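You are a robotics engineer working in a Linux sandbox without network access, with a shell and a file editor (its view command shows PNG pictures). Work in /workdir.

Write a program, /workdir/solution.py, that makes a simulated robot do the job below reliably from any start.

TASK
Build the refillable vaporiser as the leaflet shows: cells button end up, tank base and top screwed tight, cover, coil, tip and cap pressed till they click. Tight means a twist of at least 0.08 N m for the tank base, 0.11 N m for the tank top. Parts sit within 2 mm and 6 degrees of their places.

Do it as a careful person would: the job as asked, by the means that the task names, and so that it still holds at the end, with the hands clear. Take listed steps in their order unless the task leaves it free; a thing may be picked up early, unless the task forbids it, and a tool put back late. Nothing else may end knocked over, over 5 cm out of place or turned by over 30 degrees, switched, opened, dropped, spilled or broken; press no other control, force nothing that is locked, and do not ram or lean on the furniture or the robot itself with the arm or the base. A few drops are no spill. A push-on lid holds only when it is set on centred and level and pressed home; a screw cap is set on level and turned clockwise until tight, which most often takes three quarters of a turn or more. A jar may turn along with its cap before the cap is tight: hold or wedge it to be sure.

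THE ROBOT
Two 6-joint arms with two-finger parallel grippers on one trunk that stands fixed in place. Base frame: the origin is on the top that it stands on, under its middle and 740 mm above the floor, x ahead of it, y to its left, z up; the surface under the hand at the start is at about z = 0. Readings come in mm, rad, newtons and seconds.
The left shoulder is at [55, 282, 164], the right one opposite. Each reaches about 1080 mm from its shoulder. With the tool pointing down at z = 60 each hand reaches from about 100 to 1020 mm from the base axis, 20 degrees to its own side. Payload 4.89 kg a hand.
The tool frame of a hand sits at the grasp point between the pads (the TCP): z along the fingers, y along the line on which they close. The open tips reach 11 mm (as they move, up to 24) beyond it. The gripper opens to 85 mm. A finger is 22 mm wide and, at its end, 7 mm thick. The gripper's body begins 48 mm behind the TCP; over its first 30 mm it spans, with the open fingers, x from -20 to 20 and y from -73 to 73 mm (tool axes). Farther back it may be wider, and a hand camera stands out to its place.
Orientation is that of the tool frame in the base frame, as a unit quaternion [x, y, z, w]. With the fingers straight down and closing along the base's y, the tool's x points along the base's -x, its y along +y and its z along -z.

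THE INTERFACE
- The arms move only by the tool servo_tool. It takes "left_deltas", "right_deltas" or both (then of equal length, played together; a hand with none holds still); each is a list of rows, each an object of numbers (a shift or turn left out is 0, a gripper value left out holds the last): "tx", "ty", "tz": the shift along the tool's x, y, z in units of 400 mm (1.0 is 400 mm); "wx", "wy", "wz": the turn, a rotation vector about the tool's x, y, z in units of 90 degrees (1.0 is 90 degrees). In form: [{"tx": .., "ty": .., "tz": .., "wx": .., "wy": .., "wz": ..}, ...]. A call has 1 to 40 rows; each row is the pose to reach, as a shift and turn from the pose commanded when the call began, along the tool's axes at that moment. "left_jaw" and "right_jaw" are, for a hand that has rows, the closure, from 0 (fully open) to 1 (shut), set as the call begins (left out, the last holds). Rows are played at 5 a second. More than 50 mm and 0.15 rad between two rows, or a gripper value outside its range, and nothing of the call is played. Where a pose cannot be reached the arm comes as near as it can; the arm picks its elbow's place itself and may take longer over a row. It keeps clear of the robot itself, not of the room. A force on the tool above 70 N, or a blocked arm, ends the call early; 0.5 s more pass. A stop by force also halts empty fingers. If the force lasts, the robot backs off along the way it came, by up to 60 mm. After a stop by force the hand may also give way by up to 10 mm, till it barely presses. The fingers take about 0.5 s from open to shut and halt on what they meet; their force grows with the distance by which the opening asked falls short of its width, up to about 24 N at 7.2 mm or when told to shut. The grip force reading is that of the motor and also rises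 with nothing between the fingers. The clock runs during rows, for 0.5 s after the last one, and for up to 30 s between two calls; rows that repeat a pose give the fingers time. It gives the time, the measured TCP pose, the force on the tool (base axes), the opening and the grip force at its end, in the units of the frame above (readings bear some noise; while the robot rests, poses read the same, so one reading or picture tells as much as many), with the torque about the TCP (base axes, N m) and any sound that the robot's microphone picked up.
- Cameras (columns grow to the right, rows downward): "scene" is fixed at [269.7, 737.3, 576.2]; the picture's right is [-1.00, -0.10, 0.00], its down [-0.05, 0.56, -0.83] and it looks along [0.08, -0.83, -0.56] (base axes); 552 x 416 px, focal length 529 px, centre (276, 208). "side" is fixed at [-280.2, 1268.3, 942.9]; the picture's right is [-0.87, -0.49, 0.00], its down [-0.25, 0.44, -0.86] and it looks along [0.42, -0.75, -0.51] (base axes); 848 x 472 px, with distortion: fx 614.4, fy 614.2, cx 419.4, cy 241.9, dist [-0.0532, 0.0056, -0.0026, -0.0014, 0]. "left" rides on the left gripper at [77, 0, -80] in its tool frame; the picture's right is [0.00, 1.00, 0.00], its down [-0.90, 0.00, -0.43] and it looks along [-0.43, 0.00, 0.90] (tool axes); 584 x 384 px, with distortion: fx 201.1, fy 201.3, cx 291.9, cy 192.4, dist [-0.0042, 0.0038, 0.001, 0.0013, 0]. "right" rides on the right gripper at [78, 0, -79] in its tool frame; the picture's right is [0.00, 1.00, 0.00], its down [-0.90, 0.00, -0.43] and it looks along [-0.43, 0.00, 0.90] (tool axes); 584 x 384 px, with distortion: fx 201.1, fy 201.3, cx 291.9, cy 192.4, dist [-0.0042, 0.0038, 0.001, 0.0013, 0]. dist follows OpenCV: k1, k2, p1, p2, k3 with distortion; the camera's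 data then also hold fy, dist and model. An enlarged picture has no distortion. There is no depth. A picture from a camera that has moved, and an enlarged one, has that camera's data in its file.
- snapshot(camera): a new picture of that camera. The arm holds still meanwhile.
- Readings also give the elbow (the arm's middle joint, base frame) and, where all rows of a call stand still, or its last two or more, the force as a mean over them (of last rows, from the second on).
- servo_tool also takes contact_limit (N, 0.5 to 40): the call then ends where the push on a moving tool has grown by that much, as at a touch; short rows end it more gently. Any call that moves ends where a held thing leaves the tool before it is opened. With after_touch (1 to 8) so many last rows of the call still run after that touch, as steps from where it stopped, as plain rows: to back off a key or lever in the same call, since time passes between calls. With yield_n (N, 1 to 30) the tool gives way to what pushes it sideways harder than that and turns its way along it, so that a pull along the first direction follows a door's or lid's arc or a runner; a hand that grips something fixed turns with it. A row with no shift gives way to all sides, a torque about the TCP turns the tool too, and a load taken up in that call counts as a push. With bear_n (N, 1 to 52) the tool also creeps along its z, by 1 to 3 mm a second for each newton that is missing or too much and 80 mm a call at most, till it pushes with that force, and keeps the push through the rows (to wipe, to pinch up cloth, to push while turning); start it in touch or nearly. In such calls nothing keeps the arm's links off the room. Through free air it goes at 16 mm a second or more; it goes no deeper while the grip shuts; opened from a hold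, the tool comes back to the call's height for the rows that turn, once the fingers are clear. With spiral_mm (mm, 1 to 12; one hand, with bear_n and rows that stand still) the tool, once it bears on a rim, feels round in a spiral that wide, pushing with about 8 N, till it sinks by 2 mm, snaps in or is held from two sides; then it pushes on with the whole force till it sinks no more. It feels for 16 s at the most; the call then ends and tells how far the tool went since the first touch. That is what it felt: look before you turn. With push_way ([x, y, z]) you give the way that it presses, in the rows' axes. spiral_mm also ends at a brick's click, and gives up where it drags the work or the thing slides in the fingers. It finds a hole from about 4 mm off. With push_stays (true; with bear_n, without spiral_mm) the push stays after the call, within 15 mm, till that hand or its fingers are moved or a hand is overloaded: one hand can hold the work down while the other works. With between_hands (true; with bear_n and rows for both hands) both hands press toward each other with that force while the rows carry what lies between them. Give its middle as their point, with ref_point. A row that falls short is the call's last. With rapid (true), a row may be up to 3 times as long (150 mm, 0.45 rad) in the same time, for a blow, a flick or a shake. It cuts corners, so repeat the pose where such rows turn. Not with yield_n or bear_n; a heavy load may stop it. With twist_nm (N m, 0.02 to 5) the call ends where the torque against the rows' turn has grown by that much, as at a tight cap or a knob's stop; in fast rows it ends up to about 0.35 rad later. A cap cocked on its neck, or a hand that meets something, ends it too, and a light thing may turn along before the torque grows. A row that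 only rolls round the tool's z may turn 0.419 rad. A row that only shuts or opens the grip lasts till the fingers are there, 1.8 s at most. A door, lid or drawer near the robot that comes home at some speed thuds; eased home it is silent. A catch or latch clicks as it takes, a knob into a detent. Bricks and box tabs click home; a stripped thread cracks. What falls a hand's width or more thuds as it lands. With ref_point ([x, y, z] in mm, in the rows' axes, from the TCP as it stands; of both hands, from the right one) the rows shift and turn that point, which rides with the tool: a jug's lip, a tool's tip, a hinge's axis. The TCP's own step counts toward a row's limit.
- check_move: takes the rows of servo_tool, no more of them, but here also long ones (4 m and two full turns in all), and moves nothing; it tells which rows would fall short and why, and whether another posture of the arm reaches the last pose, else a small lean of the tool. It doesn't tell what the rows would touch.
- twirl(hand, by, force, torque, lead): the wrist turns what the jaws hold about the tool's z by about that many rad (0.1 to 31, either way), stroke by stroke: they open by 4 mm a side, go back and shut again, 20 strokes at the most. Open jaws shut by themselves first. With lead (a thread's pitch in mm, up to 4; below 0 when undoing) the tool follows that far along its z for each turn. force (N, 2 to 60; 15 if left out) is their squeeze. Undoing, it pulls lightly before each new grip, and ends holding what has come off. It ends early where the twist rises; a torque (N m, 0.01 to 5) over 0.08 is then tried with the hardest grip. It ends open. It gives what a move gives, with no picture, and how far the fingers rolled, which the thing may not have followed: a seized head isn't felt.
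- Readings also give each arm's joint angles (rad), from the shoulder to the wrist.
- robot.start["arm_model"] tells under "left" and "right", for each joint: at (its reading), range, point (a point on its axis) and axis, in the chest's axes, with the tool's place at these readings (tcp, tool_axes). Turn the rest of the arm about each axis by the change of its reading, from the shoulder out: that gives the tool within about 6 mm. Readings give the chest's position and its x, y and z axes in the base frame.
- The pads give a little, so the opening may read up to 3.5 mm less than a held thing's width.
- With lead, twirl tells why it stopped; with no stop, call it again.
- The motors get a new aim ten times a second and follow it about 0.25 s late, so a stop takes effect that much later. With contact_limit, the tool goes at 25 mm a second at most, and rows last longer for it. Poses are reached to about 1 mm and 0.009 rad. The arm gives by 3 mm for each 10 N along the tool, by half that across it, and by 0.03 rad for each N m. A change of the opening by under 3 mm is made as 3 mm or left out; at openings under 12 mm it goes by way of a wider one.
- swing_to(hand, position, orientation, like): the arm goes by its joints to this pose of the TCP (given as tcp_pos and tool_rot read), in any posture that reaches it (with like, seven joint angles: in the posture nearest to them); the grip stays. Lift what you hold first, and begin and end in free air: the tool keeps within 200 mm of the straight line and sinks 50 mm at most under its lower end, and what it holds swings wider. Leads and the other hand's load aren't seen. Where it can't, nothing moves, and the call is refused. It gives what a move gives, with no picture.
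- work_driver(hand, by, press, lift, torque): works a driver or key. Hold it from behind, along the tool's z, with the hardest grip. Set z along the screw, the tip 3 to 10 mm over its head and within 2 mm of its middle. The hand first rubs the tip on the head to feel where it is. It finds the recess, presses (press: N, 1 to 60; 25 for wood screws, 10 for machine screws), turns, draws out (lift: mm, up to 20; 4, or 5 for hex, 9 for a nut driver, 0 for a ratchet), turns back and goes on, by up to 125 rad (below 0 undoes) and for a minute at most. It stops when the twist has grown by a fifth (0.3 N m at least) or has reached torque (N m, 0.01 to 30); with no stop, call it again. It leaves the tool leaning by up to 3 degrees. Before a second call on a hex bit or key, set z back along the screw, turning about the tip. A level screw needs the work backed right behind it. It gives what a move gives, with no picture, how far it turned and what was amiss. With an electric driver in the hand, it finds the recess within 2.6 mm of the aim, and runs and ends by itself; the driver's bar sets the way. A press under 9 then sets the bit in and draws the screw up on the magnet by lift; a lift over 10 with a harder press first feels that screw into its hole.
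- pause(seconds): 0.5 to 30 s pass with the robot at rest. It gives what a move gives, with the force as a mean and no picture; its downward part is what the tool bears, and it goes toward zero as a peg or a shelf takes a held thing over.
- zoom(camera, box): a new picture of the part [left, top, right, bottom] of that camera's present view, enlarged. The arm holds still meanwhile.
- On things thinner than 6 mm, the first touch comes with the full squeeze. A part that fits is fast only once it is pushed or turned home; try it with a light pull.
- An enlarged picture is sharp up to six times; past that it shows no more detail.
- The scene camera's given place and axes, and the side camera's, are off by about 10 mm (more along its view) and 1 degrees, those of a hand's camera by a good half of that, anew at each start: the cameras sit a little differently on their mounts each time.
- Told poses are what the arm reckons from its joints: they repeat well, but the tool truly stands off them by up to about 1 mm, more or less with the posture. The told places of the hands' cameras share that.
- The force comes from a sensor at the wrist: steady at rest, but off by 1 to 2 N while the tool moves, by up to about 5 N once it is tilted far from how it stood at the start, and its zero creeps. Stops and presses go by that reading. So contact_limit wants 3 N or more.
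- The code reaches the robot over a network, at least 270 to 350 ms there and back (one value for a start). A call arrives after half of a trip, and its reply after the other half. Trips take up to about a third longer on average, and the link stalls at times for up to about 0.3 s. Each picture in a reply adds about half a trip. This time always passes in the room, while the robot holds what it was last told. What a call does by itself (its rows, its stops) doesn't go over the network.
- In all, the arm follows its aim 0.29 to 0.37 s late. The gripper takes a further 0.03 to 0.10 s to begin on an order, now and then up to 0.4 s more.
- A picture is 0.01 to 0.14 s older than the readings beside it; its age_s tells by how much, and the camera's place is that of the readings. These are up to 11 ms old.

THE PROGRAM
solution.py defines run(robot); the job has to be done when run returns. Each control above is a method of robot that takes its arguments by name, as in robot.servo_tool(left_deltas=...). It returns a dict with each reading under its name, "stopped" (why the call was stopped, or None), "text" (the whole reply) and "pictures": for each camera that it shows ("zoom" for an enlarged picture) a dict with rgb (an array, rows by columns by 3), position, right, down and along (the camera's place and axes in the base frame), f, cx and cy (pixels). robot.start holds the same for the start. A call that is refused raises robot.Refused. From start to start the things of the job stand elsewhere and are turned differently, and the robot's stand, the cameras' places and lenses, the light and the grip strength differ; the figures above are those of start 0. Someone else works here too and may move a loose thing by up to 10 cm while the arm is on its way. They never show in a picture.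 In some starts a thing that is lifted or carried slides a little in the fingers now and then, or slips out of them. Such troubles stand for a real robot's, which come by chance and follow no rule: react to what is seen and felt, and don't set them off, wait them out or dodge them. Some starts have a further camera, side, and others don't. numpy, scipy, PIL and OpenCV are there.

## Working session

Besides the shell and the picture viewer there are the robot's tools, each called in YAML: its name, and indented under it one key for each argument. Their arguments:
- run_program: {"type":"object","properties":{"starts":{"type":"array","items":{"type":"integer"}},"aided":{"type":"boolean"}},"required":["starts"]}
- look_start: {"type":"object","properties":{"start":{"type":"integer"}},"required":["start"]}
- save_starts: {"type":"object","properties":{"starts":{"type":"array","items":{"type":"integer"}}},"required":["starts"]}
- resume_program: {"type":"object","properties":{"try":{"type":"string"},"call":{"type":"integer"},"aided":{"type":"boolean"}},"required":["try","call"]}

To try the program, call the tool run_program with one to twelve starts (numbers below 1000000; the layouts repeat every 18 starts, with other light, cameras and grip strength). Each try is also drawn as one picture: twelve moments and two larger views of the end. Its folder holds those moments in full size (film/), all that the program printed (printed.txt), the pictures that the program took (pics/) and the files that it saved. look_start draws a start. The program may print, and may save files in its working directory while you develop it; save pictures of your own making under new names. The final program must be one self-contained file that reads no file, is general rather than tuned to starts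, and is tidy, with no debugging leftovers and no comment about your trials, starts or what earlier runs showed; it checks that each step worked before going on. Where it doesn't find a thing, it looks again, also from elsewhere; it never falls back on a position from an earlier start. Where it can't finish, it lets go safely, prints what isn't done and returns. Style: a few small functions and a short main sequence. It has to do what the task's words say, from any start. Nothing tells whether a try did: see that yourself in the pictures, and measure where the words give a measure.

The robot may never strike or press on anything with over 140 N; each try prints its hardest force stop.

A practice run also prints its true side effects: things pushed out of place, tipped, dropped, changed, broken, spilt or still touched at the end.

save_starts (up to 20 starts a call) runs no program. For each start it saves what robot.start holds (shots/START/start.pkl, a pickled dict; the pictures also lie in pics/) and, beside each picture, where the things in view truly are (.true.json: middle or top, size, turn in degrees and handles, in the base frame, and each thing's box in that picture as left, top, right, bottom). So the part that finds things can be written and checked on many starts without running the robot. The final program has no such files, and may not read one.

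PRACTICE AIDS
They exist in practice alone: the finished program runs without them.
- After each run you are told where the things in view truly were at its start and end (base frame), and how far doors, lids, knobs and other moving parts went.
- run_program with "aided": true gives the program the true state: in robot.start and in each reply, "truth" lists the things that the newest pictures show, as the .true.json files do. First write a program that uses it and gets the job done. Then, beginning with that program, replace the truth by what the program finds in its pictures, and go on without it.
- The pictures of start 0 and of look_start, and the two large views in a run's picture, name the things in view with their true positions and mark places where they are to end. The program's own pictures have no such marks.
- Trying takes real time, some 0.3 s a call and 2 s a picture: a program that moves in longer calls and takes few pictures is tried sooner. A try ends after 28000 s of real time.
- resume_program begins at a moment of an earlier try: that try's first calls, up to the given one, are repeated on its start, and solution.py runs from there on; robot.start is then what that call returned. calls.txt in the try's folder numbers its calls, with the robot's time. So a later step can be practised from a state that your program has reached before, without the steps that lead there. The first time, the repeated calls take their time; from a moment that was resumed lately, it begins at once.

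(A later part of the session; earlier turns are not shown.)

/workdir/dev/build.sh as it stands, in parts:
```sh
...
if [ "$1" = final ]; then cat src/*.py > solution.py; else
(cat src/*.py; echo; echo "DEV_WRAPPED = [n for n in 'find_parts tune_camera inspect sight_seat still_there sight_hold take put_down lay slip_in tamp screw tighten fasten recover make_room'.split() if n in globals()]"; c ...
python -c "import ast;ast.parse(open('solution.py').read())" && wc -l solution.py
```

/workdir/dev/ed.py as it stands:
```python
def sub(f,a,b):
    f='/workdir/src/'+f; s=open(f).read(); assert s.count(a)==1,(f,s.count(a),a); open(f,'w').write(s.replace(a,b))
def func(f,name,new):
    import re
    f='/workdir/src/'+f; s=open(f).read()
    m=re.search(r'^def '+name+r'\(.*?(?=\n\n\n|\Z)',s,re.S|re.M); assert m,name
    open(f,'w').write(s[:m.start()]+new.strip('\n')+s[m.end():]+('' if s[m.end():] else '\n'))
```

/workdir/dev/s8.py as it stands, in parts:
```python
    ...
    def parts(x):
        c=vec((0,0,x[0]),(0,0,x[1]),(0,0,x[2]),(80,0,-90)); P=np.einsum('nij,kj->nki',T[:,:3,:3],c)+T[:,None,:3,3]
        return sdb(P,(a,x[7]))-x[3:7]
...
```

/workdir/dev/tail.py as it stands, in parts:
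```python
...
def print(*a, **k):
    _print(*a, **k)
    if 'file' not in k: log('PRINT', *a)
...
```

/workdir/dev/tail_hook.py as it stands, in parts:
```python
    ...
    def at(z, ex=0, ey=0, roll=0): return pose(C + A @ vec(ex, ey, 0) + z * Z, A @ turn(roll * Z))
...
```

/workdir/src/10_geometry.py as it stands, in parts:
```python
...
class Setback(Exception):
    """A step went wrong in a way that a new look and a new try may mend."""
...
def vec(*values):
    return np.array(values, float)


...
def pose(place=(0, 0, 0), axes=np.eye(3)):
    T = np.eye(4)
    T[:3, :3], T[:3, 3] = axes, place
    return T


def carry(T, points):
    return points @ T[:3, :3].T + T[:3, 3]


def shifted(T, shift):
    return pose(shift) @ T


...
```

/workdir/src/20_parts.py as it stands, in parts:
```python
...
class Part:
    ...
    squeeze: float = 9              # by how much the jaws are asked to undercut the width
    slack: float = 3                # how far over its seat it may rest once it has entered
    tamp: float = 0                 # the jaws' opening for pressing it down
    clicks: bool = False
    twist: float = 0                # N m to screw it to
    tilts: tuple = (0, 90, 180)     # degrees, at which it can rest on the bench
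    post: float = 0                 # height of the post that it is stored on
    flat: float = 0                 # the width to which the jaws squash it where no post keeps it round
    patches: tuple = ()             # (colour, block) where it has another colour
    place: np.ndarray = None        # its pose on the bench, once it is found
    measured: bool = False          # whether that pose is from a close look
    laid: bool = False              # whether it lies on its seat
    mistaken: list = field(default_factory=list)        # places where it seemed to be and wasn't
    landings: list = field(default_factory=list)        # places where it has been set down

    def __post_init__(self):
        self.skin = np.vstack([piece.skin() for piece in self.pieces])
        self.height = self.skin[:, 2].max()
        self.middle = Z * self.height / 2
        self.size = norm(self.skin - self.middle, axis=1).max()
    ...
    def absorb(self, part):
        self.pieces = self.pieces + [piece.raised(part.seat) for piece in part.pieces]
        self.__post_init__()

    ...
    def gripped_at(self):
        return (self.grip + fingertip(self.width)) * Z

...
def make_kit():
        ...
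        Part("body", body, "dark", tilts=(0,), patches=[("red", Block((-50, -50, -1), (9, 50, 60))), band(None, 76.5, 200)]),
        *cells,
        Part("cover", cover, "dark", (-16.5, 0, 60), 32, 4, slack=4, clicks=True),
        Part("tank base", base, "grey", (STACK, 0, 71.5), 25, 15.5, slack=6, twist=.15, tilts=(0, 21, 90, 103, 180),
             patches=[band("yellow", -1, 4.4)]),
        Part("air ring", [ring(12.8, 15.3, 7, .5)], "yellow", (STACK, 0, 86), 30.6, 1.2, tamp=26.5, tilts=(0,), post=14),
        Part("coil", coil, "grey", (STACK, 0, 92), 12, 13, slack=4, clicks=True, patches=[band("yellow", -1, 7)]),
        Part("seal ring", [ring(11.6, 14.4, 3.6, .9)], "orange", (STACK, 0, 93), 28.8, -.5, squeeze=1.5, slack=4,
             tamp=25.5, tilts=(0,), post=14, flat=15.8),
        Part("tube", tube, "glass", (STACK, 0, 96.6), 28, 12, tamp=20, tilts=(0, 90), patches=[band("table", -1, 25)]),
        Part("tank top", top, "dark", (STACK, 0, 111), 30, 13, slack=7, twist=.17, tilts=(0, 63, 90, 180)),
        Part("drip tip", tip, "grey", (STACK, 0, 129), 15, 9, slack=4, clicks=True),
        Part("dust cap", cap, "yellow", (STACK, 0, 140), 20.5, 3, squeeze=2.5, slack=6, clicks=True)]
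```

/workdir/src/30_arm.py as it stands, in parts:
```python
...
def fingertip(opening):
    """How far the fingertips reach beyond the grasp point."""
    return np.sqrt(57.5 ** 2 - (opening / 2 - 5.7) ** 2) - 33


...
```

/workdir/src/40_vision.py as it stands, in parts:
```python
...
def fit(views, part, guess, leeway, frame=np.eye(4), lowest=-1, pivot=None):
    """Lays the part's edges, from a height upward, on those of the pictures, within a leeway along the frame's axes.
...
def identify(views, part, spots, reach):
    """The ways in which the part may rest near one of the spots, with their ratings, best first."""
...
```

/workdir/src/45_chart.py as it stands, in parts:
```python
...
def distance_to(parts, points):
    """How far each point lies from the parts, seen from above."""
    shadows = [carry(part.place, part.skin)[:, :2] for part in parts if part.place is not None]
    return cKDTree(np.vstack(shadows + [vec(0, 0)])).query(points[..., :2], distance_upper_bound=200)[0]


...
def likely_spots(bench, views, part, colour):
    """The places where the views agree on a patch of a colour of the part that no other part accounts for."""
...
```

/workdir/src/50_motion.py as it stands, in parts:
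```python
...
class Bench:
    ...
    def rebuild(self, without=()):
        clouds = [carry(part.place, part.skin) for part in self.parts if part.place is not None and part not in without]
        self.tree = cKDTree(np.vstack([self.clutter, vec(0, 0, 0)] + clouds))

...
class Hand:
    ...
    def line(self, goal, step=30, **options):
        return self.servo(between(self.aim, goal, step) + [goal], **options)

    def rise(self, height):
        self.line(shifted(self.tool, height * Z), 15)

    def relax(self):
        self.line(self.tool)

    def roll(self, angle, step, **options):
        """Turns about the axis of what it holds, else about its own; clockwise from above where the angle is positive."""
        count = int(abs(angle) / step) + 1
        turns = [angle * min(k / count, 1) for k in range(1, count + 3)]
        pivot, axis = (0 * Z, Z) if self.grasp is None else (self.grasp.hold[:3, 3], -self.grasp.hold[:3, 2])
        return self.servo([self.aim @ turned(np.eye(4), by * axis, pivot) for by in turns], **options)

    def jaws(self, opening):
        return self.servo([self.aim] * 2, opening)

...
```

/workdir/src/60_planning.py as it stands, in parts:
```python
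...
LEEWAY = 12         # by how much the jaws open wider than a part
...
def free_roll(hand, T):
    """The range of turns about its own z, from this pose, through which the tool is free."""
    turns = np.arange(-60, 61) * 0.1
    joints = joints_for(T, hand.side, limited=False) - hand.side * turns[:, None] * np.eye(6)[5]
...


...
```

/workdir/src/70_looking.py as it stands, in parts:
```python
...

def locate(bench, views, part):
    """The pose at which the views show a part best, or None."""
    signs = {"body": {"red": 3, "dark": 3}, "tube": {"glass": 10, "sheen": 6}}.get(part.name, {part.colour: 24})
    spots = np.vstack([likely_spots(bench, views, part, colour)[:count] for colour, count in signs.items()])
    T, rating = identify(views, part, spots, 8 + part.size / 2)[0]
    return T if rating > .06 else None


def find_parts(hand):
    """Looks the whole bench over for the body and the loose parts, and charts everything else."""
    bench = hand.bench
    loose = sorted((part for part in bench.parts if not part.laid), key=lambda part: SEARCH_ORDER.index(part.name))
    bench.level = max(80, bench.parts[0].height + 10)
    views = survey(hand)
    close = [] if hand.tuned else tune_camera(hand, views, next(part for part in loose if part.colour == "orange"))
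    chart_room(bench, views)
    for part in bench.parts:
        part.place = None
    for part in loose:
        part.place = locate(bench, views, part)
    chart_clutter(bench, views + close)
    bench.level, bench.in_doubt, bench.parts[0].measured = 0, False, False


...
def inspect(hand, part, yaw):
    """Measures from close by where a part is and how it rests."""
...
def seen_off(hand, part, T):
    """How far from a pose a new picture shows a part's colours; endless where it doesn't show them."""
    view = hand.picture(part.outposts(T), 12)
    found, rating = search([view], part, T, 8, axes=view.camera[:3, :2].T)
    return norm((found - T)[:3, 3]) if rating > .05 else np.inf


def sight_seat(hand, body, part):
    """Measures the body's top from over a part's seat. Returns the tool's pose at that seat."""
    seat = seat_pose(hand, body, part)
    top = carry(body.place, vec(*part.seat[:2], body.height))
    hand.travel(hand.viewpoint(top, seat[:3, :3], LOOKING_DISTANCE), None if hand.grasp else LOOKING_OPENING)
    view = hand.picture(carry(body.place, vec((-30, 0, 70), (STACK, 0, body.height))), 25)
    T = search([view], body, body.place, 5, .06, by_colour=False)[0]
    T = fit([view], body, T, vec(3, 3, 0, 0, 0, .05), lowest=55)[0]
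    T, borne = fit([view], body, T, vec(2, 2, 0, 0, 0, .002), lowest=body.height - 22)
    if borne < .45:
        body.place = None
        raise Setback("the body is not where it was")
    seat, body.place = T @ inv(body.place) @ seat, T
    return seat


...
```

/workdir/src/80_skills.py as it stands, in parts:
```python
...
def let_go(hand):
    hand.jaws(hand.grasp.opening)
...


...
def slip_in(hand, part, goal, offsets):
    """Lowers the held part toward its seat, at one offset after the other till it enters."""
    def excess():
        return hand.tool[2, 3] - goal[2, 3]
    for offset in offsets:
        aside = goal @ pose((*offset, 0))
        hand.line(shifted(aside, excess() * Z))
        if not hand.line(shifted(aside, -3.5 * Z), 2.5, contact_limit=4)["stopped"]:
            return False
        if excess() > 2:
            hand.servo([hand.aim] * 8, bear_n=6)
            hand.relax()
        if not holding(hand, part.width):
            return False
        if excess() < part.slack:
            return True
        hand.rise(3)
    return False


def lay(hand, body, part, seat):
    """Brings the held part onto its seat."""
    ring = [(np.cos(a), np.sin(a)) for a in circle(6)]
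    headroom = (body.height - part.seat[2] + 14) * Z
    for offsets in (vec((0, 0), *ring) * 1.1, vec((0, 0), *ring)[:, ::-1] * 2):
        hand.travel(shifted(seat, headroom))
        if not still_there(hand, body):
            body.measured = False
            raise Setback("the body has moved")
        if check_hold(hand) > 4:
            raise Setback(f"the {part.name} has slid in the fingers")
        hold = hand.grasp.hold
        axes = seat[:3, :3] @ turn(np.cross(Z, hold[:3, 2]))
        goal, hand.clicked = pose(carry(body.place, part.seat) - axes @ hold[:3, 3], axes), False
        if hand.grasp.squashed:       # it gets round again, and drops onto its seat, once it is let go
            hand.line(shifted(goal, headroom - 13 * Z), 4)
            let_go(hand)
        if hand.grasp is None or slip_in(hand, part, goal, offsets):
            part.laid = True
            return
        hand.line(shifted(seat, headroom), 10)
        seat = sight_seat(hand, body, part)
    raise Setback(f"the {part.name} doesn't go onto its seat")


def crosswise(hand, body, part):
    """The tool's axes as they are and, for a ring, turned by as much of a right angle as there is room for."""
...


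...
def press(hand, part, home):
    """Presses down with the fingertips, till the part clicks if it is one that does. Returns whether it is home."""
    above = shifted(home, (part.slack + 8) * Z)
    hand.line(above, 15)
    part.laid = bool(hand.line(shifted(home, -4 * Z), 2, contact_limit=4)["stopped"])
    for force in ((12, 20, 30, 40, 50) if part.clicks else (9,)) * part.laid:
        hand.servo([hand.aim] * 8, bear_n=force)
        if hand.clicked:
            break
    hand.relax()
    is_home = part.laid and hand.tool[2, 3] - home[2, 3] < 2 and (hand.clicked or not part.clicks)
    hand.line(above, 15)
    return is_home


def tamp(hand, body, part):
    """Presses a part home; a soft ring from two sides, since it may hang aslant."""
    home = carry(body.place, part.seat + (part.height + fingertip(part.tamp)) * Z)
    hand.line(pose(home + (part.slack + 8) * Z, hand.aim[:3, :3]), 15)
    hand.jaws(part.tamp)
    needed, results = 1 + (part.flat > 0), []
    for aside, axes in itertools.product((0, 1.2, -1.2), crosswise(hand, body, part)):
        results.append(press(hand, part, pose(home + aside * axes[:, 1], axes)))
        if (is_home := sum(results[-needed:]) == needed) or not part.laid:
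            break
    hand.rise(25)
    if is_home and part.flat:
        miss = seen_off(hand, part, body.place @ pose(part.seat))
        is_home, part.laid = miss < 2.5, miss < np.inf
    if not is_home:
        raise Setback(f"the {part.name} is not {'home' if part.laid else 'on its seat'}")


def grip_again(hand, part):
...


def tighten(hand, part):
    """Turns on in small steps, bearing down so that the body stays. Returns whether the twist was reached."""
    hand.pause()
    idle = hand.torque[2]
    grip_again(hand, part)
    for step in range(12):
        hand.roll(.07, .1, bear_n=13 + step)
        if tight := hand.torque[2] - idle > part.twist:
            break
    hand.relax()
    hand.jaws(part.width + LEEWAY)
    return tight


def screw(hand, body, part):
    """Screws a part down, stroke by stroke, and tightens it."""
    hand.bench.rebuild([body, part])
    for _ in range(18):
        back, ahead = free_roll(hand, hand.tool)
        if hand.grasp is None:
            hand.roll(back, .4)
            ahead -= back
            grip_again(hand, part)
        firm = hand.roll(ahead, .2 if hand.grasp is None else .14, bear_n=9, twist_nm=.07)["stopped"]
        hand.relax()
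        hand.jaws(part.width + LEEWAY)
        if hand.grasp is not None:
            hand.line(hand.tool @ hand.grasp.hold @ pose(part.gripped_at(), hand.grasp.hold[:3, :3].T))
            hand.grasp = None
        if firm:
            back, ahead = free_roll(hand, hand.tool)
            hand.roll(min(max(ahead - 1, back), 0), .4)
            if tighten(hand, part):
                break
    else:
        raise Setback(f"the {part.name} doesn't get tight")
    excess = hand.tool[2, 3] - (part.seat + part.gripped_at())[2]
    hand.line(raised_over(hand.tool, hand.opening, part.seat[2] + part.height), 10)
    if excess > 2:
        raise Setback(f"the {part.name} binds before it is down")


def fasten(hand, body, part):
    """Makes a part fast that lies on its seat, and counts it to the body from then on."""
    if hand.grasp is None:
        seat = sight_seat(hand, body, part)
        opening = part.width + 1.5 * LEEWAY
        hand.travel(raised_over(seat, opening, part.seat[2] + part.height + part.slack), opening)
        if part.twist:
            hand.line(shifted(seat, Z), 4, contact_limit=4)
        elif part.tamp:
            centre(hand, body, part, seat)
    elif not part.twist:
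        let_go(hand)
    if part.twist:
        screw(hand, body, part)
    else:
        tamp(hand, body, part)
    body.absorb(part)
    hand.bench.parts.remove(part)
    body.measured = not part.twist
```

```bash
cd /workdir && cat src/45_chart.py; sed -n '/^def likely_spots/,/^def /p;/^def identify/,/^def /p' src/40_vision.py; grep -n "identify" runs/038_start6/log.txt | sed -n '1,26p' | cut -c1-150
```

```text
# ------------------------------------------------------- charting the bench

def grid(step):
    """Points of the bench top, by x and y."""
    x, y = np.mgrid[-120:800:step, -760:640:step].astype(np.float32)
    return np.dstack([x, y, 0 * x])


def gather(views, colour, points):
    """For each view, how clearly it shows the colour at each point; NaN where it doesn't show the point."""
    shown = np.full((len(views), *points.shape[:-1]), np.nan, np.float32)
    for view, values in zip(views, shown):
        pixels = view.project(points)
        free = view.shows_freely(pixels)
        values[free] = view.share(colour, pixels[free])
    return shown


def table_tint(views):
    points = grid(10)[18:48, 45:105]
    pixels = [(view, (seen := view.project(points))[view.shows_freely(seen)]) for view in views]
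    return np.median(np.vstack([sample(np.dstack(tints(view.rgb)[:2]), at) for view, at in pixels]), 0)


def table_behind(views, points):
    """How clearly any view sees the table through each point; NaN where none shows the point."""
    return np.fmax.reduce(gather(views, "table", points))


def chart_room(bench, views):
    """Finds the bench's edges and the leaflets that lean on it."""
    top = grid(4)
    seen = table_behind(views, top)
    table = ndimage.binary_opening(seen > .5, np.ones((7, 7)))
    bench.front_edge = top[table.sum(1) > .6 * np.isfinite(seen).sum(1), 0, 0].min() + 8
    bench.back_wall = top[table.sum(1) > 10, 0, 0].max() - 12
    bench.right_wall = top[0, table.sum(0) > 10, 1].min() + 12
    holes = sum(table_behind(views, top + z * vec(BOARD_SLOPE, 0, 1)) > .5 for z in (15, 40, 70, 100, 140, 180))
    board = (table_behind(views, top + 2 * Z) < .5) & (holes < 2) & (top[..., 0] > 300)
    board = ndimage.binary_opening(board, np.ones((3, 5)))
    board = ndimage.binary_propagation(ndimage.binary_opening(board, np.ones((3, 45))), mask=board)
    edge = np.where(board, top[..., 0] - 3, 2000).min(0)
    edge[edge > ndimage.minimum_filter1d(edge, 41) + 40] = 2000       # shade beside a leaflet
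    bench.rows, bench.board_edge = top[0, :, 1], ndimage.minimum_filter1d(edge, 7)


def distance_to(parts, points):
    """How far each point lies from the parts, seen from above."""
    shadows = [carry(part.place, part.skin)[:, :2] for part in parts if part.place is not None]
    return cKDTree(np.vstack(shadows + [vec(0, 0)])).query(points[..., :2], distance_upper_bound=200)[0]


def chart_clutter(bench, views):
    """Finds what else stands on the bench, layer by layer: space is free where a view sees the table through it."""
    for view, part in itertools.product(views, bench.parts):
        if part.place is not None:
            view.screen(np.insert(part.outposts(part.place), 3, part.size / 6, axis=1))
    top, clutter = grid(4), []
    taken = (table_behind(views, top + 2 * Z) < .5) & bench.holds(top)
    from_robot = np.min([norm(top - foot * (1, 1, 0), axis=2) for foot in (0 * X, SHOULDER, SHOULDER * (1, -1, 1))], 0)
    posted = [part for part in bench.parts if part.post and part.place is not None and part.place[2, 3] > 5]
    allowed = (ndimage.binary_dilation(taken, iterations=3) & (from_robot > 115)
               & (distance_to(bench.parts, top) > 9) & (distance_to(posted, top) > 17))
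    taken = ndimage.binary_opening(taken & allowed, np.ones((2, 2)))
    for height in (2, 8, 14, 20, 28, 38, 50, 65, 80, 95, 110, 125):
        taken = ndimage.binary_dilation(taken) & allowed
        taken[taken] = np.nan_to_num(table_behind(views, top[taken] + height * Z), nan=height < 25) < .5
        clutter.append(top[taken] + height * Z)
    bench.clutter = np.vstack(clutter)


def likely_spots(bench, views, part, colour):
    """The places where the views agree on a patch of a colour of the part that no other part accounts for."""
    points = grid(3)
    spread = min(part.size / 2.2, 12) / 3
    score = np.zeros(points.shape[:2], np.float32)
    heights = (8, 30) if part.size > 30 else (8, part.post + 3 if part.post else part.height)
    for height in {"glass": [part.height], "sheen": [16]}.get(colour, heights):
        shown = gather(views, colour, points + height * Z)
        mean = np.nansum(shown, 0) / (np.isfinite(shown).sum(0) + .5)
        score = np.maximum(score, ndimage.gaussian_filter(mean, spread) - ndimage.gaussian_filter(mean, 2.5 * spread))
    peaks = (score == ndimage.maximum_filter(score, 7)) & (score > 0.01) & bench.holds(points) & (points[..., 1] < 470)
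    spots = points[peaks][np.argsort(-score[peaks])]
    return spots[distance_to([other for other in bench.parts if other is not part], spots) > 8]

def identify(views, part, spots, reach):
    """The ways in which the part may rest near one of the spots, with their ratings, best first."""
    guesses = []
    for spot in spots:
        chosen = views_of(views, vec(*spot[:2], part.height / 2), part.size / 2)
        for T in part.rests(spot) if chosen else ():
            poses = around(T, part.middle, reach, int(np.clip(reach * 12 / part.size, 7, 17)) | 1)
            ratings = np.mean([Sight(view, part, T).rate_colours(poses) for view in chosen], 0)
            guesses.append((ratings.max() * len(chosen) / (len(chosen) + .7), poses[ratings.argmax()], chosen))
    guesses.sort(key=lambda guess: -guess[0])
    found, tried, axis = [], [], 2 if part.round else 0
    for first, T, chosen in guesses:
        alike = any(norm((T - S)[:2, 3]) < part.size / 2 and abs(T - S)[2].max() < .01 and T[:3, axis] @ S[:3, axis] > .9
                    for S in tried)
        if first > guesses[0][0] / 2.5 and not alike and len(tried) < 40:
            tried.append(T)
            upright = abs(T[2, 2]) > .99 and part.round
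            T, rating = search(chosen, part, T, 3 + part.size / 12, 0 if upright else min(.3, 10 / part.size))
            doubts = sum(norm(T[:2, 3] - spot[:2]) < 20 for spot in part.mistaken) + 0.4 * (T[2, 2] < .99)
            found.append((T, rating * 0.6 ** doubts * len(chosen) / (len(chosen) + .7)))
    return sorted(found, key=lambda pair: -pair[1]) or [(None, 0.0)]


def calibrate(hand, views, part, spot):
29:  identify body 0.38 [ 375.6 -108.2    0. ] yaw 125.3 z[0.0, 0.0, 1.0] (vs truth@63 [0.6 0.8 0. ] tilt 0 yaw 126.0)
30:  identify first cell 0.31 [247.1  40.2   0. ] yaw 0.0 z[0.0, 0.0, 1.0] (vs truth@63 [ 0.1  1.2 -0.5] tilt 0 yaw 138.0)
31:  identify second cell 0.30 [392.8  52.9   0. ] yaw 0.0 z[0.0, 0.0, 1.0] (vs truth@63 [ 0.8 -0.1 -0.5] tilt 0 yaw -155.0)
32:  identify seal ring 0.37 [ 284.2 -230.2   14. ] yaw 0.0 z[0.0, 0.0, 1.0] (vs truth@63 [ 0.2  0.8 -0.2] tilt 0 yaw -90.0)
33:  identify air ring 0.44 [ 284.7 -178.1   14. ] yaw 0.0 z[0.0, 0.0, 1.0] (vs truth@63 [0.7 0.9 0.5] tilt 0 yaw -90.0)
34:  identify dust cap 0.61 [ 166.1 -227.6    0. ] yaw 0.0 z[0.0, 0.0, 1.0] (vs truth@63 [0.1 0.4 0. ] tilt 0 yaw 143.0)
35:  identify coil 0.18 [ 222.6 -136.6    6. ] yaw -170.7 z[-0.987, -0.161, 0.0] (vs truth@63 [0.3 0.2 0. ] tilt 90 yaw -84.0)
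36:  identify drip tip 0.29 [201.2 -98.9   7.5] yaw 0.0 z[1.0, 0.0, 0.0] (vs truth@63 [ 0.2  0.1 -0.5] tilt 90 yaw -180.0)
37:  identify cover 0.52 [168.6 150.1   0. ] yaw 77.1 z[0.0, 0.0, 1.0] (vs truth@63 [-0.4  1.1 -0.3] tilt 0 yaw 77.0)
38:  identify tank top 0.44 [350.8   4.6   0. ] yaw 0.0 z[0.0, 0.0, 1.0] (vs truth@63 [-0.2  0.6  0. ] tilt 0 yaw 111.0)
39:  identify tank base 0.29 [351.6   5.4   0. ] yaw 0.0 z[0.0, 0.0, 1.0] (vs truth@63 [276.6 227.4   0.2] tilt 0 yaw -87.0)
40:  identify tube 0.27 [257.7 115.5   0. ] yaw 0.0 z[0.0, 0.0, 1.0] (vs truth@63 [0.7 0.5 0. ] tilt 0 yaw -103.0)
44:  identify body 0.35 [ 375.2 -108.5    0. ] yaw 126.0 z[0.0, 0.0, 1.0] (vs truth@67 [0.2 0.5 0. ] tilt 0 yaw 126.0)
50:  identify body 0.39 [ 375.3 -108.1    0. ] yaw 126.3 z[0.0, 0.0, 1.0] (vs truth@71 [0.3 0.9 0. ] tilt 0 yaw 126.0)
79:  identify body 0.31 [ 479.7 -220.     0. ] yaw 112.3 z[0.0, 0.0, 1.0] (vs truth@89 [-0.3  1.   0. ] tilt 0 yaw 112.0)
90:  identify first cell 0.26 [245.9  38.8   0. ] yaw 0.0 z[0.0, 0.0, 1.0] (vs truth@95 [-1.1 -0.2 -0.5] tilt 0 yaw 138.0)
137:  identify second cell 0.26 [391.6  52.9   0. ] yaw 0.0 z[0.0, 0.0, 1.0] (vs truth@123 [-0.4 -0.1 -0.5] tilt 0 yaw -155.0)
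184:  identify cover 0.54 [168.9 149.7   0. ] yaw 77.1 z[0.0, 0.0, 1.0] (vs truth@151 [-0.1  0.7 -0.3] tilt 0 yaw 77.0)
232:  identify tank base 0.17 [351.2   4.5   0. ] yaw 0.0 z[0.0, 0.0, 1.0] (vs truth@180 [276.2 226.5   0.2] tilt 0 yaw -87.0)
245:  identify body 0.33 [ 480.2 -220.4    0. ] yaw 111.7 z[0.0, 0.0, 1.0] (vs truth@216 [0.2 0.6 0. ] tilt 0 yaw 112.0)
246:  identify seal ring 0.46 [ 284.3 -230.2   14. ] yaw 0.0 z[0.0, 0.0, 1.0] (vs truth@216 [ 0.3  0.8 -0.2] tilt 0 yaw -90.0)
247:  identify air ring 0.35 [ 284.9 -177.8   14. ] yaw 0.0 z[0.0, 0.0, 1.0] (vs truth@216 [0.9 1.2 0.5] tilt 0 yaw -90.0)
248:  identify dust cap 0.62 [ 166.7 -227.6    0. ] yaw 0.0 z[0.0, 0.0, 1.0] (vs truth@216 [0.7 0.4 0. ] tilt 0 yaw 143.0)
249:  identify coil 0.17 [ 222.8 -136.4    6. ] yaw -170.0 z[-0.985, -0.173, 0.0] (vs truth@216 [0.5 0.2 0. ] tilt 90 yaw -84.0)
250:  identify drip tip 0.31 [201.7 -99.3   7.5] yaw 1.4 z[1.0, 0.024, 0.0] (vs truth@216 [ 0.7 -0.1 -0.5] tilt 90 yaw -180.0)
251:  identify tank top 0.46 [350.9   5.    0. ] yaw 0.0 z[0.0, 0.0, 1.0] (vs truth@216 [-0.1  1.   0. ] tilt 0 yaw 111.0)
```

```bash
cd /workdir && cat dev/ed.py && python - <<'E'
import sys; sys.path.insert(0,'dev')
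from ed import *
import inspect; print(inspect.signature(sub), inspect.signature(func))
E
```

```text
def sub(f,a,b):
    f='/workdir/src/'+f; s=open(f).read(); assert s.count(a)==1,(f,s.count(a),a); open(f,'w').write(s.replace(a,b))
def func(f,name,new):
    import re
    f='/workdir/src/'+f; s=open(f).read()
    m=re.search(r'^def '+name+r'\(.*?(?=\n\n\n|\Z)',s,re.S|re.M); assert m,name
    open(f,'w').write(s[:m.start()]+new.strip('\n')+s[m.end():]+('' if s[m.end():] else '\n'))
(f, a, b) (f, name, new)
```

```bash
cd /workdir && cp -r src dev/src_ctx5 && python - <<'E'
import sys; sys.path.insert(0,'dev')
from ed import *
sub('45_chart.py','shadows = [carry(part.place, part.skin)[:, :2] for part','shadows = [carry(part.place, np.vstack([part.skin, part.middle]))[:, :2] for part')
func('70_looking.py','locate','''
def locate(bench, views, part):
    """The pose, clear of the other parts, at which the views show a part best, or None."""
    signs = {"body": {"red": 3, "dark": 3}, "tube": {"glass": 10, "sheen": 6}}.get(part.name, {part.colour: 24})
    spots = np.vstack([likely_spots(bench, views, part, colour)[:count] for colour, count in signs.items()])
    for T, rating in identify(views, part, spots, 8 + part.size / 2):
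        if rating > .06 and distance_to(bench.parts, carry(T, part.middle)) > 4:
            return T
    return None
''')
sub('70_looking.py','''    T = fit([view], body, T, vec(3, 3, 0, 0, 0, .05), lowest=55)[0]
    T, borne = fit([view], body, T, vec(2, 2, 0, 0, 0, .002), lowest=body.height - 22)
    if borne < .45:''','''    T, borne = fit([view], body, T, vec(3, 3, 0, 0, 0, .05), lowest=55)
    T, top_borne = fit([view], body, T, vec(2, 2, 0, 0, 0, .002), lowest=body.height - 22)
    if max(borne, top_borne) < .42:''')
sub('70_looking.py','if rating > .05 else np.inf','if rating > .07 else np.inf')
sub('20_parts.py','''    patches: tuple = () ''','''    rim: float = 0                  # height over its seat of a rim on which it tends to hang
    patches: tuple = () ''')
sub('20_parts.py','''tamp=25.5, tilts=(0,), post=14, flat=15.8),''','''tamp=17, tilts=(0,), post=14, flat=15.8, rim=9),''')
sub('20_parts.py','''    laid: bool = False ''','''    brought: bool = False           # whether it has been carried to its seat
    laid: bool = False ''')
sub('80_skills.py','''    headroom = (body.height - part.seat[2] + 14) * Z
''','''    headroom, part.brought = (body.height - part.seat[2] + 14) * Z, True
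''')
sub('80_skills.py','''        if hand.grasp.squashed:       # it gets round again, and drops onto its seat, once it is let go
            hand.line(shifted(goal, headroom - 13 * Z), 4)
            let_go(hand)
        if hand.grasp is None or slip_in(hand, part, goal, offsets):''','''        if hand.grasp.squashed:         # it gets round again, and drops, once it is let go
            hand.line(shifted(goal, headroom - 13 * Z), 4)
            let_go(hand)
        elif part.rim:                  # it would tip in the fingers at the rim, so it is let go there
            hand.line(shifted(goal, part.rim * Z), 3)
        if part.rim or slip_in(hand, part, goal, offsets):''')
sub('80_skills.py','''    for force in ((12, 20, 30, 40, 50) if part.clicks else (9,)) * part.laid:''','''    for force in ((12, 20, 30, 40, 50) if part.clicks else (10, 20) if part.rim else (9,)) * part.laid:''')
func('80_skills.py','tamp','''
def tamp(hand, body, part):
    """Presses a part home. One that may hang aslant on a rim is pressed over that from two sides, and looked at."""
    home = carry(body.place, part.seat + ((part.rim or part.height) + fingertip(part.tamp)) * Z)
    hand.line(pose(home + (part.slack + 8) * Z, hand.aim[:3, :3]), 15)
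    hand.jaws(part.tamp)
    needed, results = 1 + (part.rim > 0), []
    for aside, axes in itertools.product((0, 1.2, -1.2), crosswise(hand, body, part)):
        results.append(press(hand, part, pose(home + aside * axes[:, 1], axes)))
        if (is_home := sum(results[-needed:]) == needed) or not part.laid:
            break
    hand.rise(25)
    if is_home and part.rim:
        miss = seen_off(hand, part, body.place @ pose(part.seat))
        is_home, part.laid = miss < 2.5, miss < np.inf
    if not is_home:
        raise Setback(f"the {part.name} is not {'home' if part.laid else 'on its seat'}")
''')
sub('80_skills.py','''def tighten(hand, part):''','''def ease_off(hand, part):
    """Opens the jaws round a screw part, and keeps them where they grip it best: they sink once a push has ended."""
    hand.relax()
    goal = hand.tool
    if hand.grasp is not None:
        goal = goal @ hand.grasp.hold @ pose(part.gripped_at(), hand.grasp.hold[:3, :3].T)
    goal = shifted(goal, max((part.seat + part.gripped_at())[2] - goal[2, 3], 0) * Z)
    hand.jaws(part.width + LEEWAY)
    hand.grasp = None
    for _ in range(3):
        hand.line(goal)
        if abs(hand.tool - goal)[2, 3] < .8:
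            break


def tighten(hand, part):''')
sub('80_skills.py','''            break
    hand.relax()
    hand.jaws(part.width + LEEWAY)
    return tight''','''            break
    ease_off(hand, part)
    return tight''')
func('80_skills.py','screw','''
def screw(hand, body, part):
    """Screws a part down, stroke by stroke, and tightens it."""
    hand.bench.rebuild([body, part])
    for _ in range(18):
        back, ahead = free_roll(hand, hand.tool)
        if hand.grasp is None:
            hand.roll(back, .4)
            ahead -= back
            grip_again(hand, part)
        firm = hand.roll(ahead, .2 if hand.grasp is None else .14, bear_n=9, twist_nm=.07)["stopped"]
        ease_off(hand, part)
        if firm:
            back, ahead = free_roll(hand, hand.tool)
            hand.roll(min(max(ahead - 1, back), 0), .4)
            if tighten(hand, part):
                body.place = shifted(body.place, (hand.tool[:3, 3] - carry(body.place, part.seat)) * (1, 1, 0))
                return
    raise Setback(f"the {part.name} doesn't get tight")
''')
sub('80_skills.py','hand.line(shifted(seat, Z), 4, contact_limit=4)','hand.line(shifted(seat, 3 * Z), 4, contact_limit=4)')
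sub('80_skills.py','''    if part.twist:
        screw(hand, body, part)
    else:
        tamp(hand, body, part)
    body.absorb(part)
    hand.bench.parts.remove(part)
    body.measured = not part.twist''','''    if part.twist:
        body.measured = False
        screw(hand, body, part)
    tamp(hand, body, part)
    body.absorb(part)
    hand.bench.parts.remove(part)''')
sub('90_main.py','''        find_parts(hand)
''','''        find_parts(hand)
        part.laid |= part.brought and (part.place is None or bool(part.mistaken))
''')
E
sed -i "s/still_there sight_hold take/still_there seen_off sight_hold take/" dev/build.sh; dev/build.sh; grep -n "def search" -A22 src/40_vision.py
```

```text
1787 solution.py
180:def search(views, part, T, reach, turning=0.0, by_colour=True, axes=(X, Y)):
181-    """The pose near T, in the plane of two axes, at which the part's edges and colours fit best, and its rating."""
182-    sights = [Sight(view, part, T) for view in views]
183-    while reach > 0.4:
184-        poses = around(T, part.middle, reach, 7, np.unique(np.linspace(-turning, turning, 5)), axes)
185-        ratings = np.mean([sight.rate_edges(poses, reach / 3) * (sight.rate_colours(poses) if by_colour else 1)
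186-                           for sight in sights], 0)
187-        T, reach, turning = poses[ratings.argmax()], reach / 2.5, turning / 2.5
188-    return T, ratings.max()
189-
190-
191-def nudged(T, change, pivot=np.zeros(3)):
192-    """T after a shift and a turn (three numbers each, in the outer axes) about one of its own points."""
193-    return shifted(turned(T, change[3:6], carry(T, pivot)), change[:3])
194-
195-
196-def fit(views, part, guess, leeway, frame=np.eye(4), lowest=-1, pivot=None):
197-    """Lays the part's edges, from a height upward, on those of the pictures, within a leeway along the frame's axes.
198-    Returns its pose, and the share of its edges that the pictures bear out."""
199-    def placed(x):
200-        return frame @ nudged(inv(frame) @ guess, x * leeway, part.middle if pivot is None else pivot)
201-
202-    def misfit(x):
```

run_program:
  starts: [39,42,46,48,49,50]
  aided: true

```text
start 39: the program ran to its end; ended at 1210 s after 594 calls; force stops 0; side effects: none; picture: runs/041_start39/film.png
truly, at the start (base frame, mm): vaporiser body middle [365.0, -15.0, 38.0], turned -148.0 degrees; battery cell middle [468.0, 135.0, 33.0], turned 92.0 degrees; battery cell middle [371.0, -109.0, 33.0], turned 137.0 degrees; air ring middle [334.0, -179.0, 17.0], turned -90.0 degrees; seal ring middle [334.0, -231.0, 16.0], turned -90.0 degrees; tank tube middle [323.0, -371.0, 13.0], turned -66.0 degrees; cell cover middle [289.0, 217.0, 8.0], turned -134.0 degrees; tank base middle [304.0, 138.0, 15.0], turned -164.0 degrees; heating coil middle [166.0, -203.0, 6.0], turned 15.0 degrees; tank top middle [479.0, 81.0, 12.0], turned 163.0 degrees; drip tip middle [234.0, -217.0, 8.0], turned 50.0 degrees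; dust cap middle [285.0, -34.0, 7.0], turned 38.0 degrees; leaflet middle [618.0, 29.0, 133.0], turned -92.0 degrees; dosing plunger middle [384.0, 306.0, 63.0], turned -90.0 degrees; dosing plunger middle [384.0, 350.0, 63.0], turned -90.0 degrees; leaflet middle [608.0, 565.0, 133.0], turned -90.0 degrees
truly, at the end (base frame, mm): vaporiser body middle [369.0, -20.0, 38.0], turned -162.0 degrees; battery cell middle [373.0, -19.0, 39.0], turned 65.0 degrees; battery cell middle [396.0, -12.0, 39.0], turned 140.0 degrees; air ring middle [345.0, -28.0, 89.0], turned -148.0 degrees; seal ring middle [345.0, -28.0, 95.0], turned -62.0 degrees; tank tube middle [345.0, -28.0, 110.0], turned -41.0 degrees; cell cover middle [385.0, -15.0, 68.0], turned 18.0 degrees; tank base middle [345.0, -28.0, 87.0], turned -146.0 degrees; heating coil middle [345.0, -28.0, 106.0], turned 106.0 degrees; tank top middle [345.0, -28.0, 123.0], turned 156.0 degrees; drip tip middle [345.0, -28.0, 140.0], turned -76.0 degrees; dust cap middle [345.0, -28.0, 147.0], turned 78.0 degrees; leaflet middle [618.0, 29.0, 133.0], turned -92.0 degrees; dosing plunger middle [384.0, 306.0, 63.0], turned -90.0 degrees; dosing plunger middle [384.0, 350.0, 63.0], turned -90.0 degrees; thumb nut middle [294.0, 315.0, 9.0], turned -90.0 degrees
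The vaporiser is built.

start 42: the program ran to its end; ended at 1349 s after 658 calls; force stops 0; side effects: none; picture: runs/041_start42/film.png
truly, at the start (base frame, mm): vaporiser body middle [375.0, -109.0, 38.0], turned 126.0 degrees; battery cell middle [392.0, 53.0, 33.0], turned -155.0 degrees; battery cell middle [247.0, 39.0, 33.0], turned 138.0 degrees; air ring middle [284.0, -179.0, 17.0], turned -90.0 degrees; seal ring middle [284.0, -231.0, 16.0], turned -90.0 degrees; tank tube middle [257.0, 114.0, 13.0], turned -103.0 degrees; cell cover middle [169.0, 149.0, 8.0], turned 77.0 degrees; tank base middle [75.0, -222.0, 15.0], turned -87.0 degrees; heating coil middle [209.0, -139.0, 6.0], turned -84.0 degrees; tank top middle [351.0, 4.0, 12.0], turned 111.0 degrees; drip tip middle [212.0, -99.0, 8.0], turned -180.0 degrees; dust cap middle [166.0, -228.0, 7.0], turned 143.0 degrees; leaflet middle [555.0, 71.0, 133.0], turned -94.0 degrees; dosing plunger middle [334.0, 306.0, 63.0], turned -90.0 degrees; dosing plunger middle [334.0, 350.0, 63.0], turned -90.0 degrees; dosing plunger middle [334.0, 394.0, 63.0], turned -90.0 degrees
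truly, at the end (base frame, mm): vaporiser body middle [505.0, -241.0, 38.0], turned -7.0 degrees; battery cell middle [478.0, -238.0, 39.0], turned -162.0 degrees; battery cell middle [501.0, -241.0, 39.0], turned 132.0 degrees; air ring middle [530.0, -244.0, 89.0], turned -142.0 degrees; seal ring middle [531.0, -244.0, 95.0], turned -22.0 degrees; tank tube middle [530.0, -244.0, 110.0], turned 161.0 degrees; cell cover middle [489.0, -239.0, 68.0], turned 173.0 degrees; tank base middle [531.0, -244.0, 87.0], turned -4.0 degrees; heating coil middle [531.0, -244.0, 106.0], turned -57.0 degrees; tank top middle [531.0, -244.0, 123.0], turned 151.0 degrees; drip tip middle [531.0, -244.0, 140.0], turned -64.0 degrees; dust cap middle [531.0, -244.0, 147.0], turned -132.0 degrees; leaflet middle [555.0, 71.0, 133.0], turned -94.0 degrees
Setback: the tube has moved
The vaporiser is built.

start 46: the program ran to its end; ended at 1394 s after 635 calls; force stops 0; side effects: none; picture: runs/041_start46/film.png
truly, at the start (base frame, mm): vaporiser body middle [338.0, 322.0, 38.0], turned 129.0 degrees; battery cell middle [258.0, 316.0, 33.0], turned -73.0 degrees; battery cell middle [180.0, -54.0, 33.0], turned -34.0 degrees; air ring middle [234.0, -79.0, 17.0], turned -90.0 degrees; seal ring middle [234.0, -131.0, 16.0], turned -90.0 degrees; tank tube middle [220.0, -234.0, 13.0], turned 144.0 degrees; cell cover middle [266.0, 126.0, 8.0], turned -10.0 degrees; tank base middle [178.0, -113.0, 15.0], turned 6.0 degrees; heating coil middle [129.0, 104.0, 6.0], turned 47.0 degrees; tank top middle [203.0, 66.0, 12.0], turned -27.0 degrees; drip tip middle [198.0, 137.0, 8.0], turned -26.0 degrees; dust cap middle [156.0, 13.0, 7.0],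 turned 139.0 degrees; leaflet middle [513.0, 90.0, 133.0], turned -84.0 degrees; leaflet middle [508.0, 665.0, 133.0], turned -90.0 degrees; dosing plunger middle [284.0, 494.0, 63.0], turned -90.0 degrees; dosing plunger middle [284.0, 450.0, 63.0], turned -90.0 degrees
truly, at the end (base frame, mm): vaporiser body middle [337.0, 322.0, 38.0], turned 131.0 degrees; battery cell middle [340.0, 319.0, 39.0], turned -16.0 degrees; battery cell middle [355.0, 301.0, 39.0], turned 97.0 degrees; air ring middle [320.0, 341.0, 89.0], turned -64.0 degrees; seal ring middle [320.0, 341.0, 95.0], turned -103.0 degrees; tank tube middle [320.0, 341.0, 110.0], turned -87.0 degrees; cell cover middle [347.0, 310.0, 68.0], turned 131.0 degrees; tank base middle [320.0, 341.0, 87.0], turned 137.0 degrees; heating coil middle [320.0, 341.0, 106.0], turned 83.0 degrees; tank top middle [320.0, 341.0, 123.0], turned 45.0 degrees; drip tip middle [320.0, 341.0, 140.0], turned -7.0 degrees; dust cap middle [320.0, 341.0, 147.0], turned -105.0 degrees; dosing plunger middle [284.0, 406.0, 63.0], turned -90.0 degrees; dosing plunger middle [284.0, 450.0, 63.0], turned -90.0 degrees; dosing plunger middle [284.0, 494.0, 63.0], turned -90.0 degrees; thumb nut middle [194.0, 415.0, 9.0], turned -90.0 degrees
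Setback: the drip tip has moved
The vaporiser is built.

start 48: the program ran to its end; ended at 1813 s after 863 calls; force stops 0; side effects: none; picture: runs/041_start48/film.png
truly, at the start (base frame, mm): vaporiser body middle [277.0, 17.0, 38.0], turned 28.0 degrees; battery cell middle [230.0, 151.0, 33.0], turned -22.0 degrees; battery cell middle [165.0, -83.0, 33.0], turned 99.0 degrees; air ring middle [234.0, -179.0, 17.0], turned -90.0 degrees; seal ring middle [234.0, -231.0, 16.0], turned -90.0 degrees; tank tube middle [100.0, -102.0, 13.0], turned -90.0 degrees; cell cover middle [102.0, 106.0, 8.0], turned 52.0 degrees; tank base middle [291.0, -87.0, 15.0], turned 62.0 degrees; heating coil middle [158.0, -291.0, 6.0], turned -56.0 degrees; tank top middle [83.0, -189.0, 12.0], turned -52.0 degrees; drip tip middle [139.0, -181.0, 8.0], turned -85.0 degrees; dust cap middle [-29.0, -207.0, 7.0], turned -95.0 degrees; leaflet middle [505.0, 13.0, 133.0], turned -97.0 degrees; dosing plunger middle [284.0, 306.0, 63.0], turned -90.0 degrees
truly, at the end (base frame, mm): vaporiser body middle [282.0, 18.0, 38.0], turned 27.0 degrees; battery cell middle [257.0, 6.0, 39.0], turned 50.0 degrees; battery cell middle [278.0, 16.0, 39.0], turned 126.0 degrees; air ring middle [305.0, 30.0, 89.0], turned -8.0 degrees; seal ring middle [304.0, 30.0, 95.0], turned -76.0 degrees; tank tube middle [305.0, 30.0, 110.0], turned -63.0 degrees; cell cover middle [268.0, 11.0, 68.0], turned -153.0 degrees; tank base middle [305.0, 30.0, 87.0], turned 142.0 degrees; heating coil middle [305.0, 30.0, 106.0], turned -75.0 degrees; tank top middle [305.0, 30.0, 123.0], turned 20.0 degrees; drip tip middle [305.0, 30.0, 140.0], turned -24.0 degrees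; dust cap middle [305.0, 30.0, 147.0], turned -101.0 degrees; leaflet middle [505.0, 13.0, 133.0], turned -97.0 degrees; dosing plunger middle [284.0, 306.0, 63.0], turned -90.0 degrees; dosing plunger middle [284.0, 350.0, 63.0], turned -90.0 degrees
Setback: the left arm fell short: stopped in row 7 (left hand): the held thing left the tool; the commanded pose is now the measured one
Setback: the tank base has slipped out
Setback: the left arm fell short: stopped in row 8 (left hand): the held thing left the tool; the commanded pose is now the measured one
Setback: the left arm fell short: stopped in row 7 (left hand): the held thing left the tool; the commanded pose is now the measured one
Setback: the left arm fell short: stopped in row 29 (left hand): the held thing left the tool; the commanded pose is now the measured one
The vaporiser is built.

start 49: the program ran to its end; ended at 1397 s after 672 calls; force stops 0; side effects: none; picture: runs/041_start49/film.png
truly, at the start (base frame, mm): vaporiser body middle [146.0, 162.0, 38.0], turned -122.0 degrees; battery cell middle [324.0, 183.0, 33.0], turned -22.0 degrees; battery cell middle [230.0, 37.0, 33.0], turned 166.0 degrees; air ring middle [234.0, -129.0, 17.0], turned -90.0 degrees; seal ring middle [234.0, -181.0, 16.0], turned -90.0 degrees; tank tube middle [67.0, -92.0, 13.0], turned -34.0 degrees; cell cover middle [341.0, 278.0, 8.0], turned -141.0 degrees; tank base middle [144.0, -321.0, 15.0], turned -63.0 degrees; heating coil middle [206.0, -48.0, 6.0], turned -129.0 degrees; tank top middle [284.0, -45.0, 12.0], turned -86.0 degrees; drip tip middle [173.0, 44.0, 8.0], turned 41.0 degrees; dust cap middle [131.0, 57.0, 7.0], turned -89.0 degrees; leaflet middle [505.0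, 41.0, 133.0], turned -90.0 degrees; leaflet middle [508.0, 615.0, 133.0], turned -90.0 degrees; dosing plunger middle [284.0, 400.0, 63.0], turned -90.0 degrees; dosing plunger middle [284.0, 444.0, 63.0], turned -90.0 degrees
truly, at the end (base frame, mm): vaporiser body middle [159.0, 151.0, 38.0], turned -137.0 degrees; battery cell middle [180.0, 170.0, 39.0], turned 6.0 degrees; battery cell middle [162.0, 154.0, 39.0], turned 177.0 degrees; air ring middle [141.0, 134.0, 89.0], turned -136.0 degrees; seal ring middle [140.0, 133.0, 95.0], turned -137.0 degrees; tank tube middle [141.0, 134.0, 110.0], turned 116.0 degrees; cell cover middle [171.0, 162.0, 68.0], turned -138.0 degrees; tank base middle [141.0, 134.0, 87.0], turned -43.0 degrees; heating coil middle [141.0, 134.0, 106.0], turned -52.0 degrees; tank top middle [141.0, 134.0, 123.0], turned -26.0 degrees; drip tip middle [141.0, 134.0, 140.0], turned -69.0 degrees; dust cap middle [141.0, 134.0, 147.0], turned -62.0 degrees; dosing plunger middle [284.0, 356.0, 63.0], turned -90.0 degrees; thumb nut middle [194.0, 365.0, 9.0], turned -90.0 degrees; dosing plunger middle [284.0, 400.0, 63.0], turned -90.0 degrees; dosing plunger middle [284.0, 444.0, 63.0], turned -90.0 degrees
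Setback: the tube is not where it was seen
The vaporiser is built.

start 50: the program ran to its end; ended at 1381 s after 642 calls; force stops 0; side effects: none; picture: runs/041_start50/film.png
truly, at the start (base frame, mm): vaporiser body middle [148.0, -269.0, 38.0], turned 39.0 degrees; battery cell middle [202.0, 141.0, 33.0], turned 145.0 degrees; battery cell middle [266.0, 61.0, 33.0], turned -29.0 degrees; air ring middle [234.0, -129.0, 17.0], turned -90.0 degrees; seal ring middle [234.0, -181.0, 16.0], turned -90.0 degrees; tank tube middle [146.0, 187.0, 13.0], turned -13.0 degrees; cell cover middle [51.0, 97.0, 8.0], turned -81.0 degrees; tank base middle [242.0, -46.0, 15.0], turned -92.0 degrees; heating coil middle [193.0, 115.0, 6.0], turned 2.0 degrees; tank top middle [282.0, 12.0, 12.0], turned 160.0 degrees; drip tip middle [124.0, -56.0, 8.0], turned -22.0 degrees; dust cap middle [362.0, 42.0, 7.0], turned 85.0 degrees; leaflet middle [528.0, -2.0, 133.0], turned -89.0 degrees
truly, at the end (base frame, mm): vaporiser body middle [448.0, 284.0, 38.0], turned 127.0 degrees; battery cell middle [465.0, 262.0, 39.0], turned -179.0 degrees; battery cell middle [451.0, 280.0, 39.0], turned 52.0 degrees; air ring middle [433.0, 304.0, 89.0], turned 80.0 degrees; seal ring middle [433.0, 304.0, 95.0], turned 5.0 degrees; tank tube middle [433.0, 304.0, 110.0], turned -7.0 degrees; cell cover middle [458.0, 271.0, 68.0], turned -53.0 degrees; tank base middle [433.0, 304.0, 87.0], turned -55.0 degrees; heating coil middle [433.0, 304.0, 106.0], turned 33.0 degrees; tank top middle [433.0, 304.0, 123.0], turned -141.0 degrees; drip tip middle [433.0, 304.0, 140.0], turned 78.0 degrees; dust cap middle [433.0, 304.0, 147.0], turned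 110.0 degrees; dosing plunger middle [284.0, 356.0, 63.0], turned -90.0 degrees; dosing plunger middle [284.0, 400.0, 63.0], turned -90.0 degrees; dosing plunger middle [284.0, 444.0, 63.0], turned -90.0 degrees; thumb nut middle [194.0, 365.0, 9.0], turned -90.0 degrees
Setback: the coil is not where it was seen
The vaporiser is built.
```

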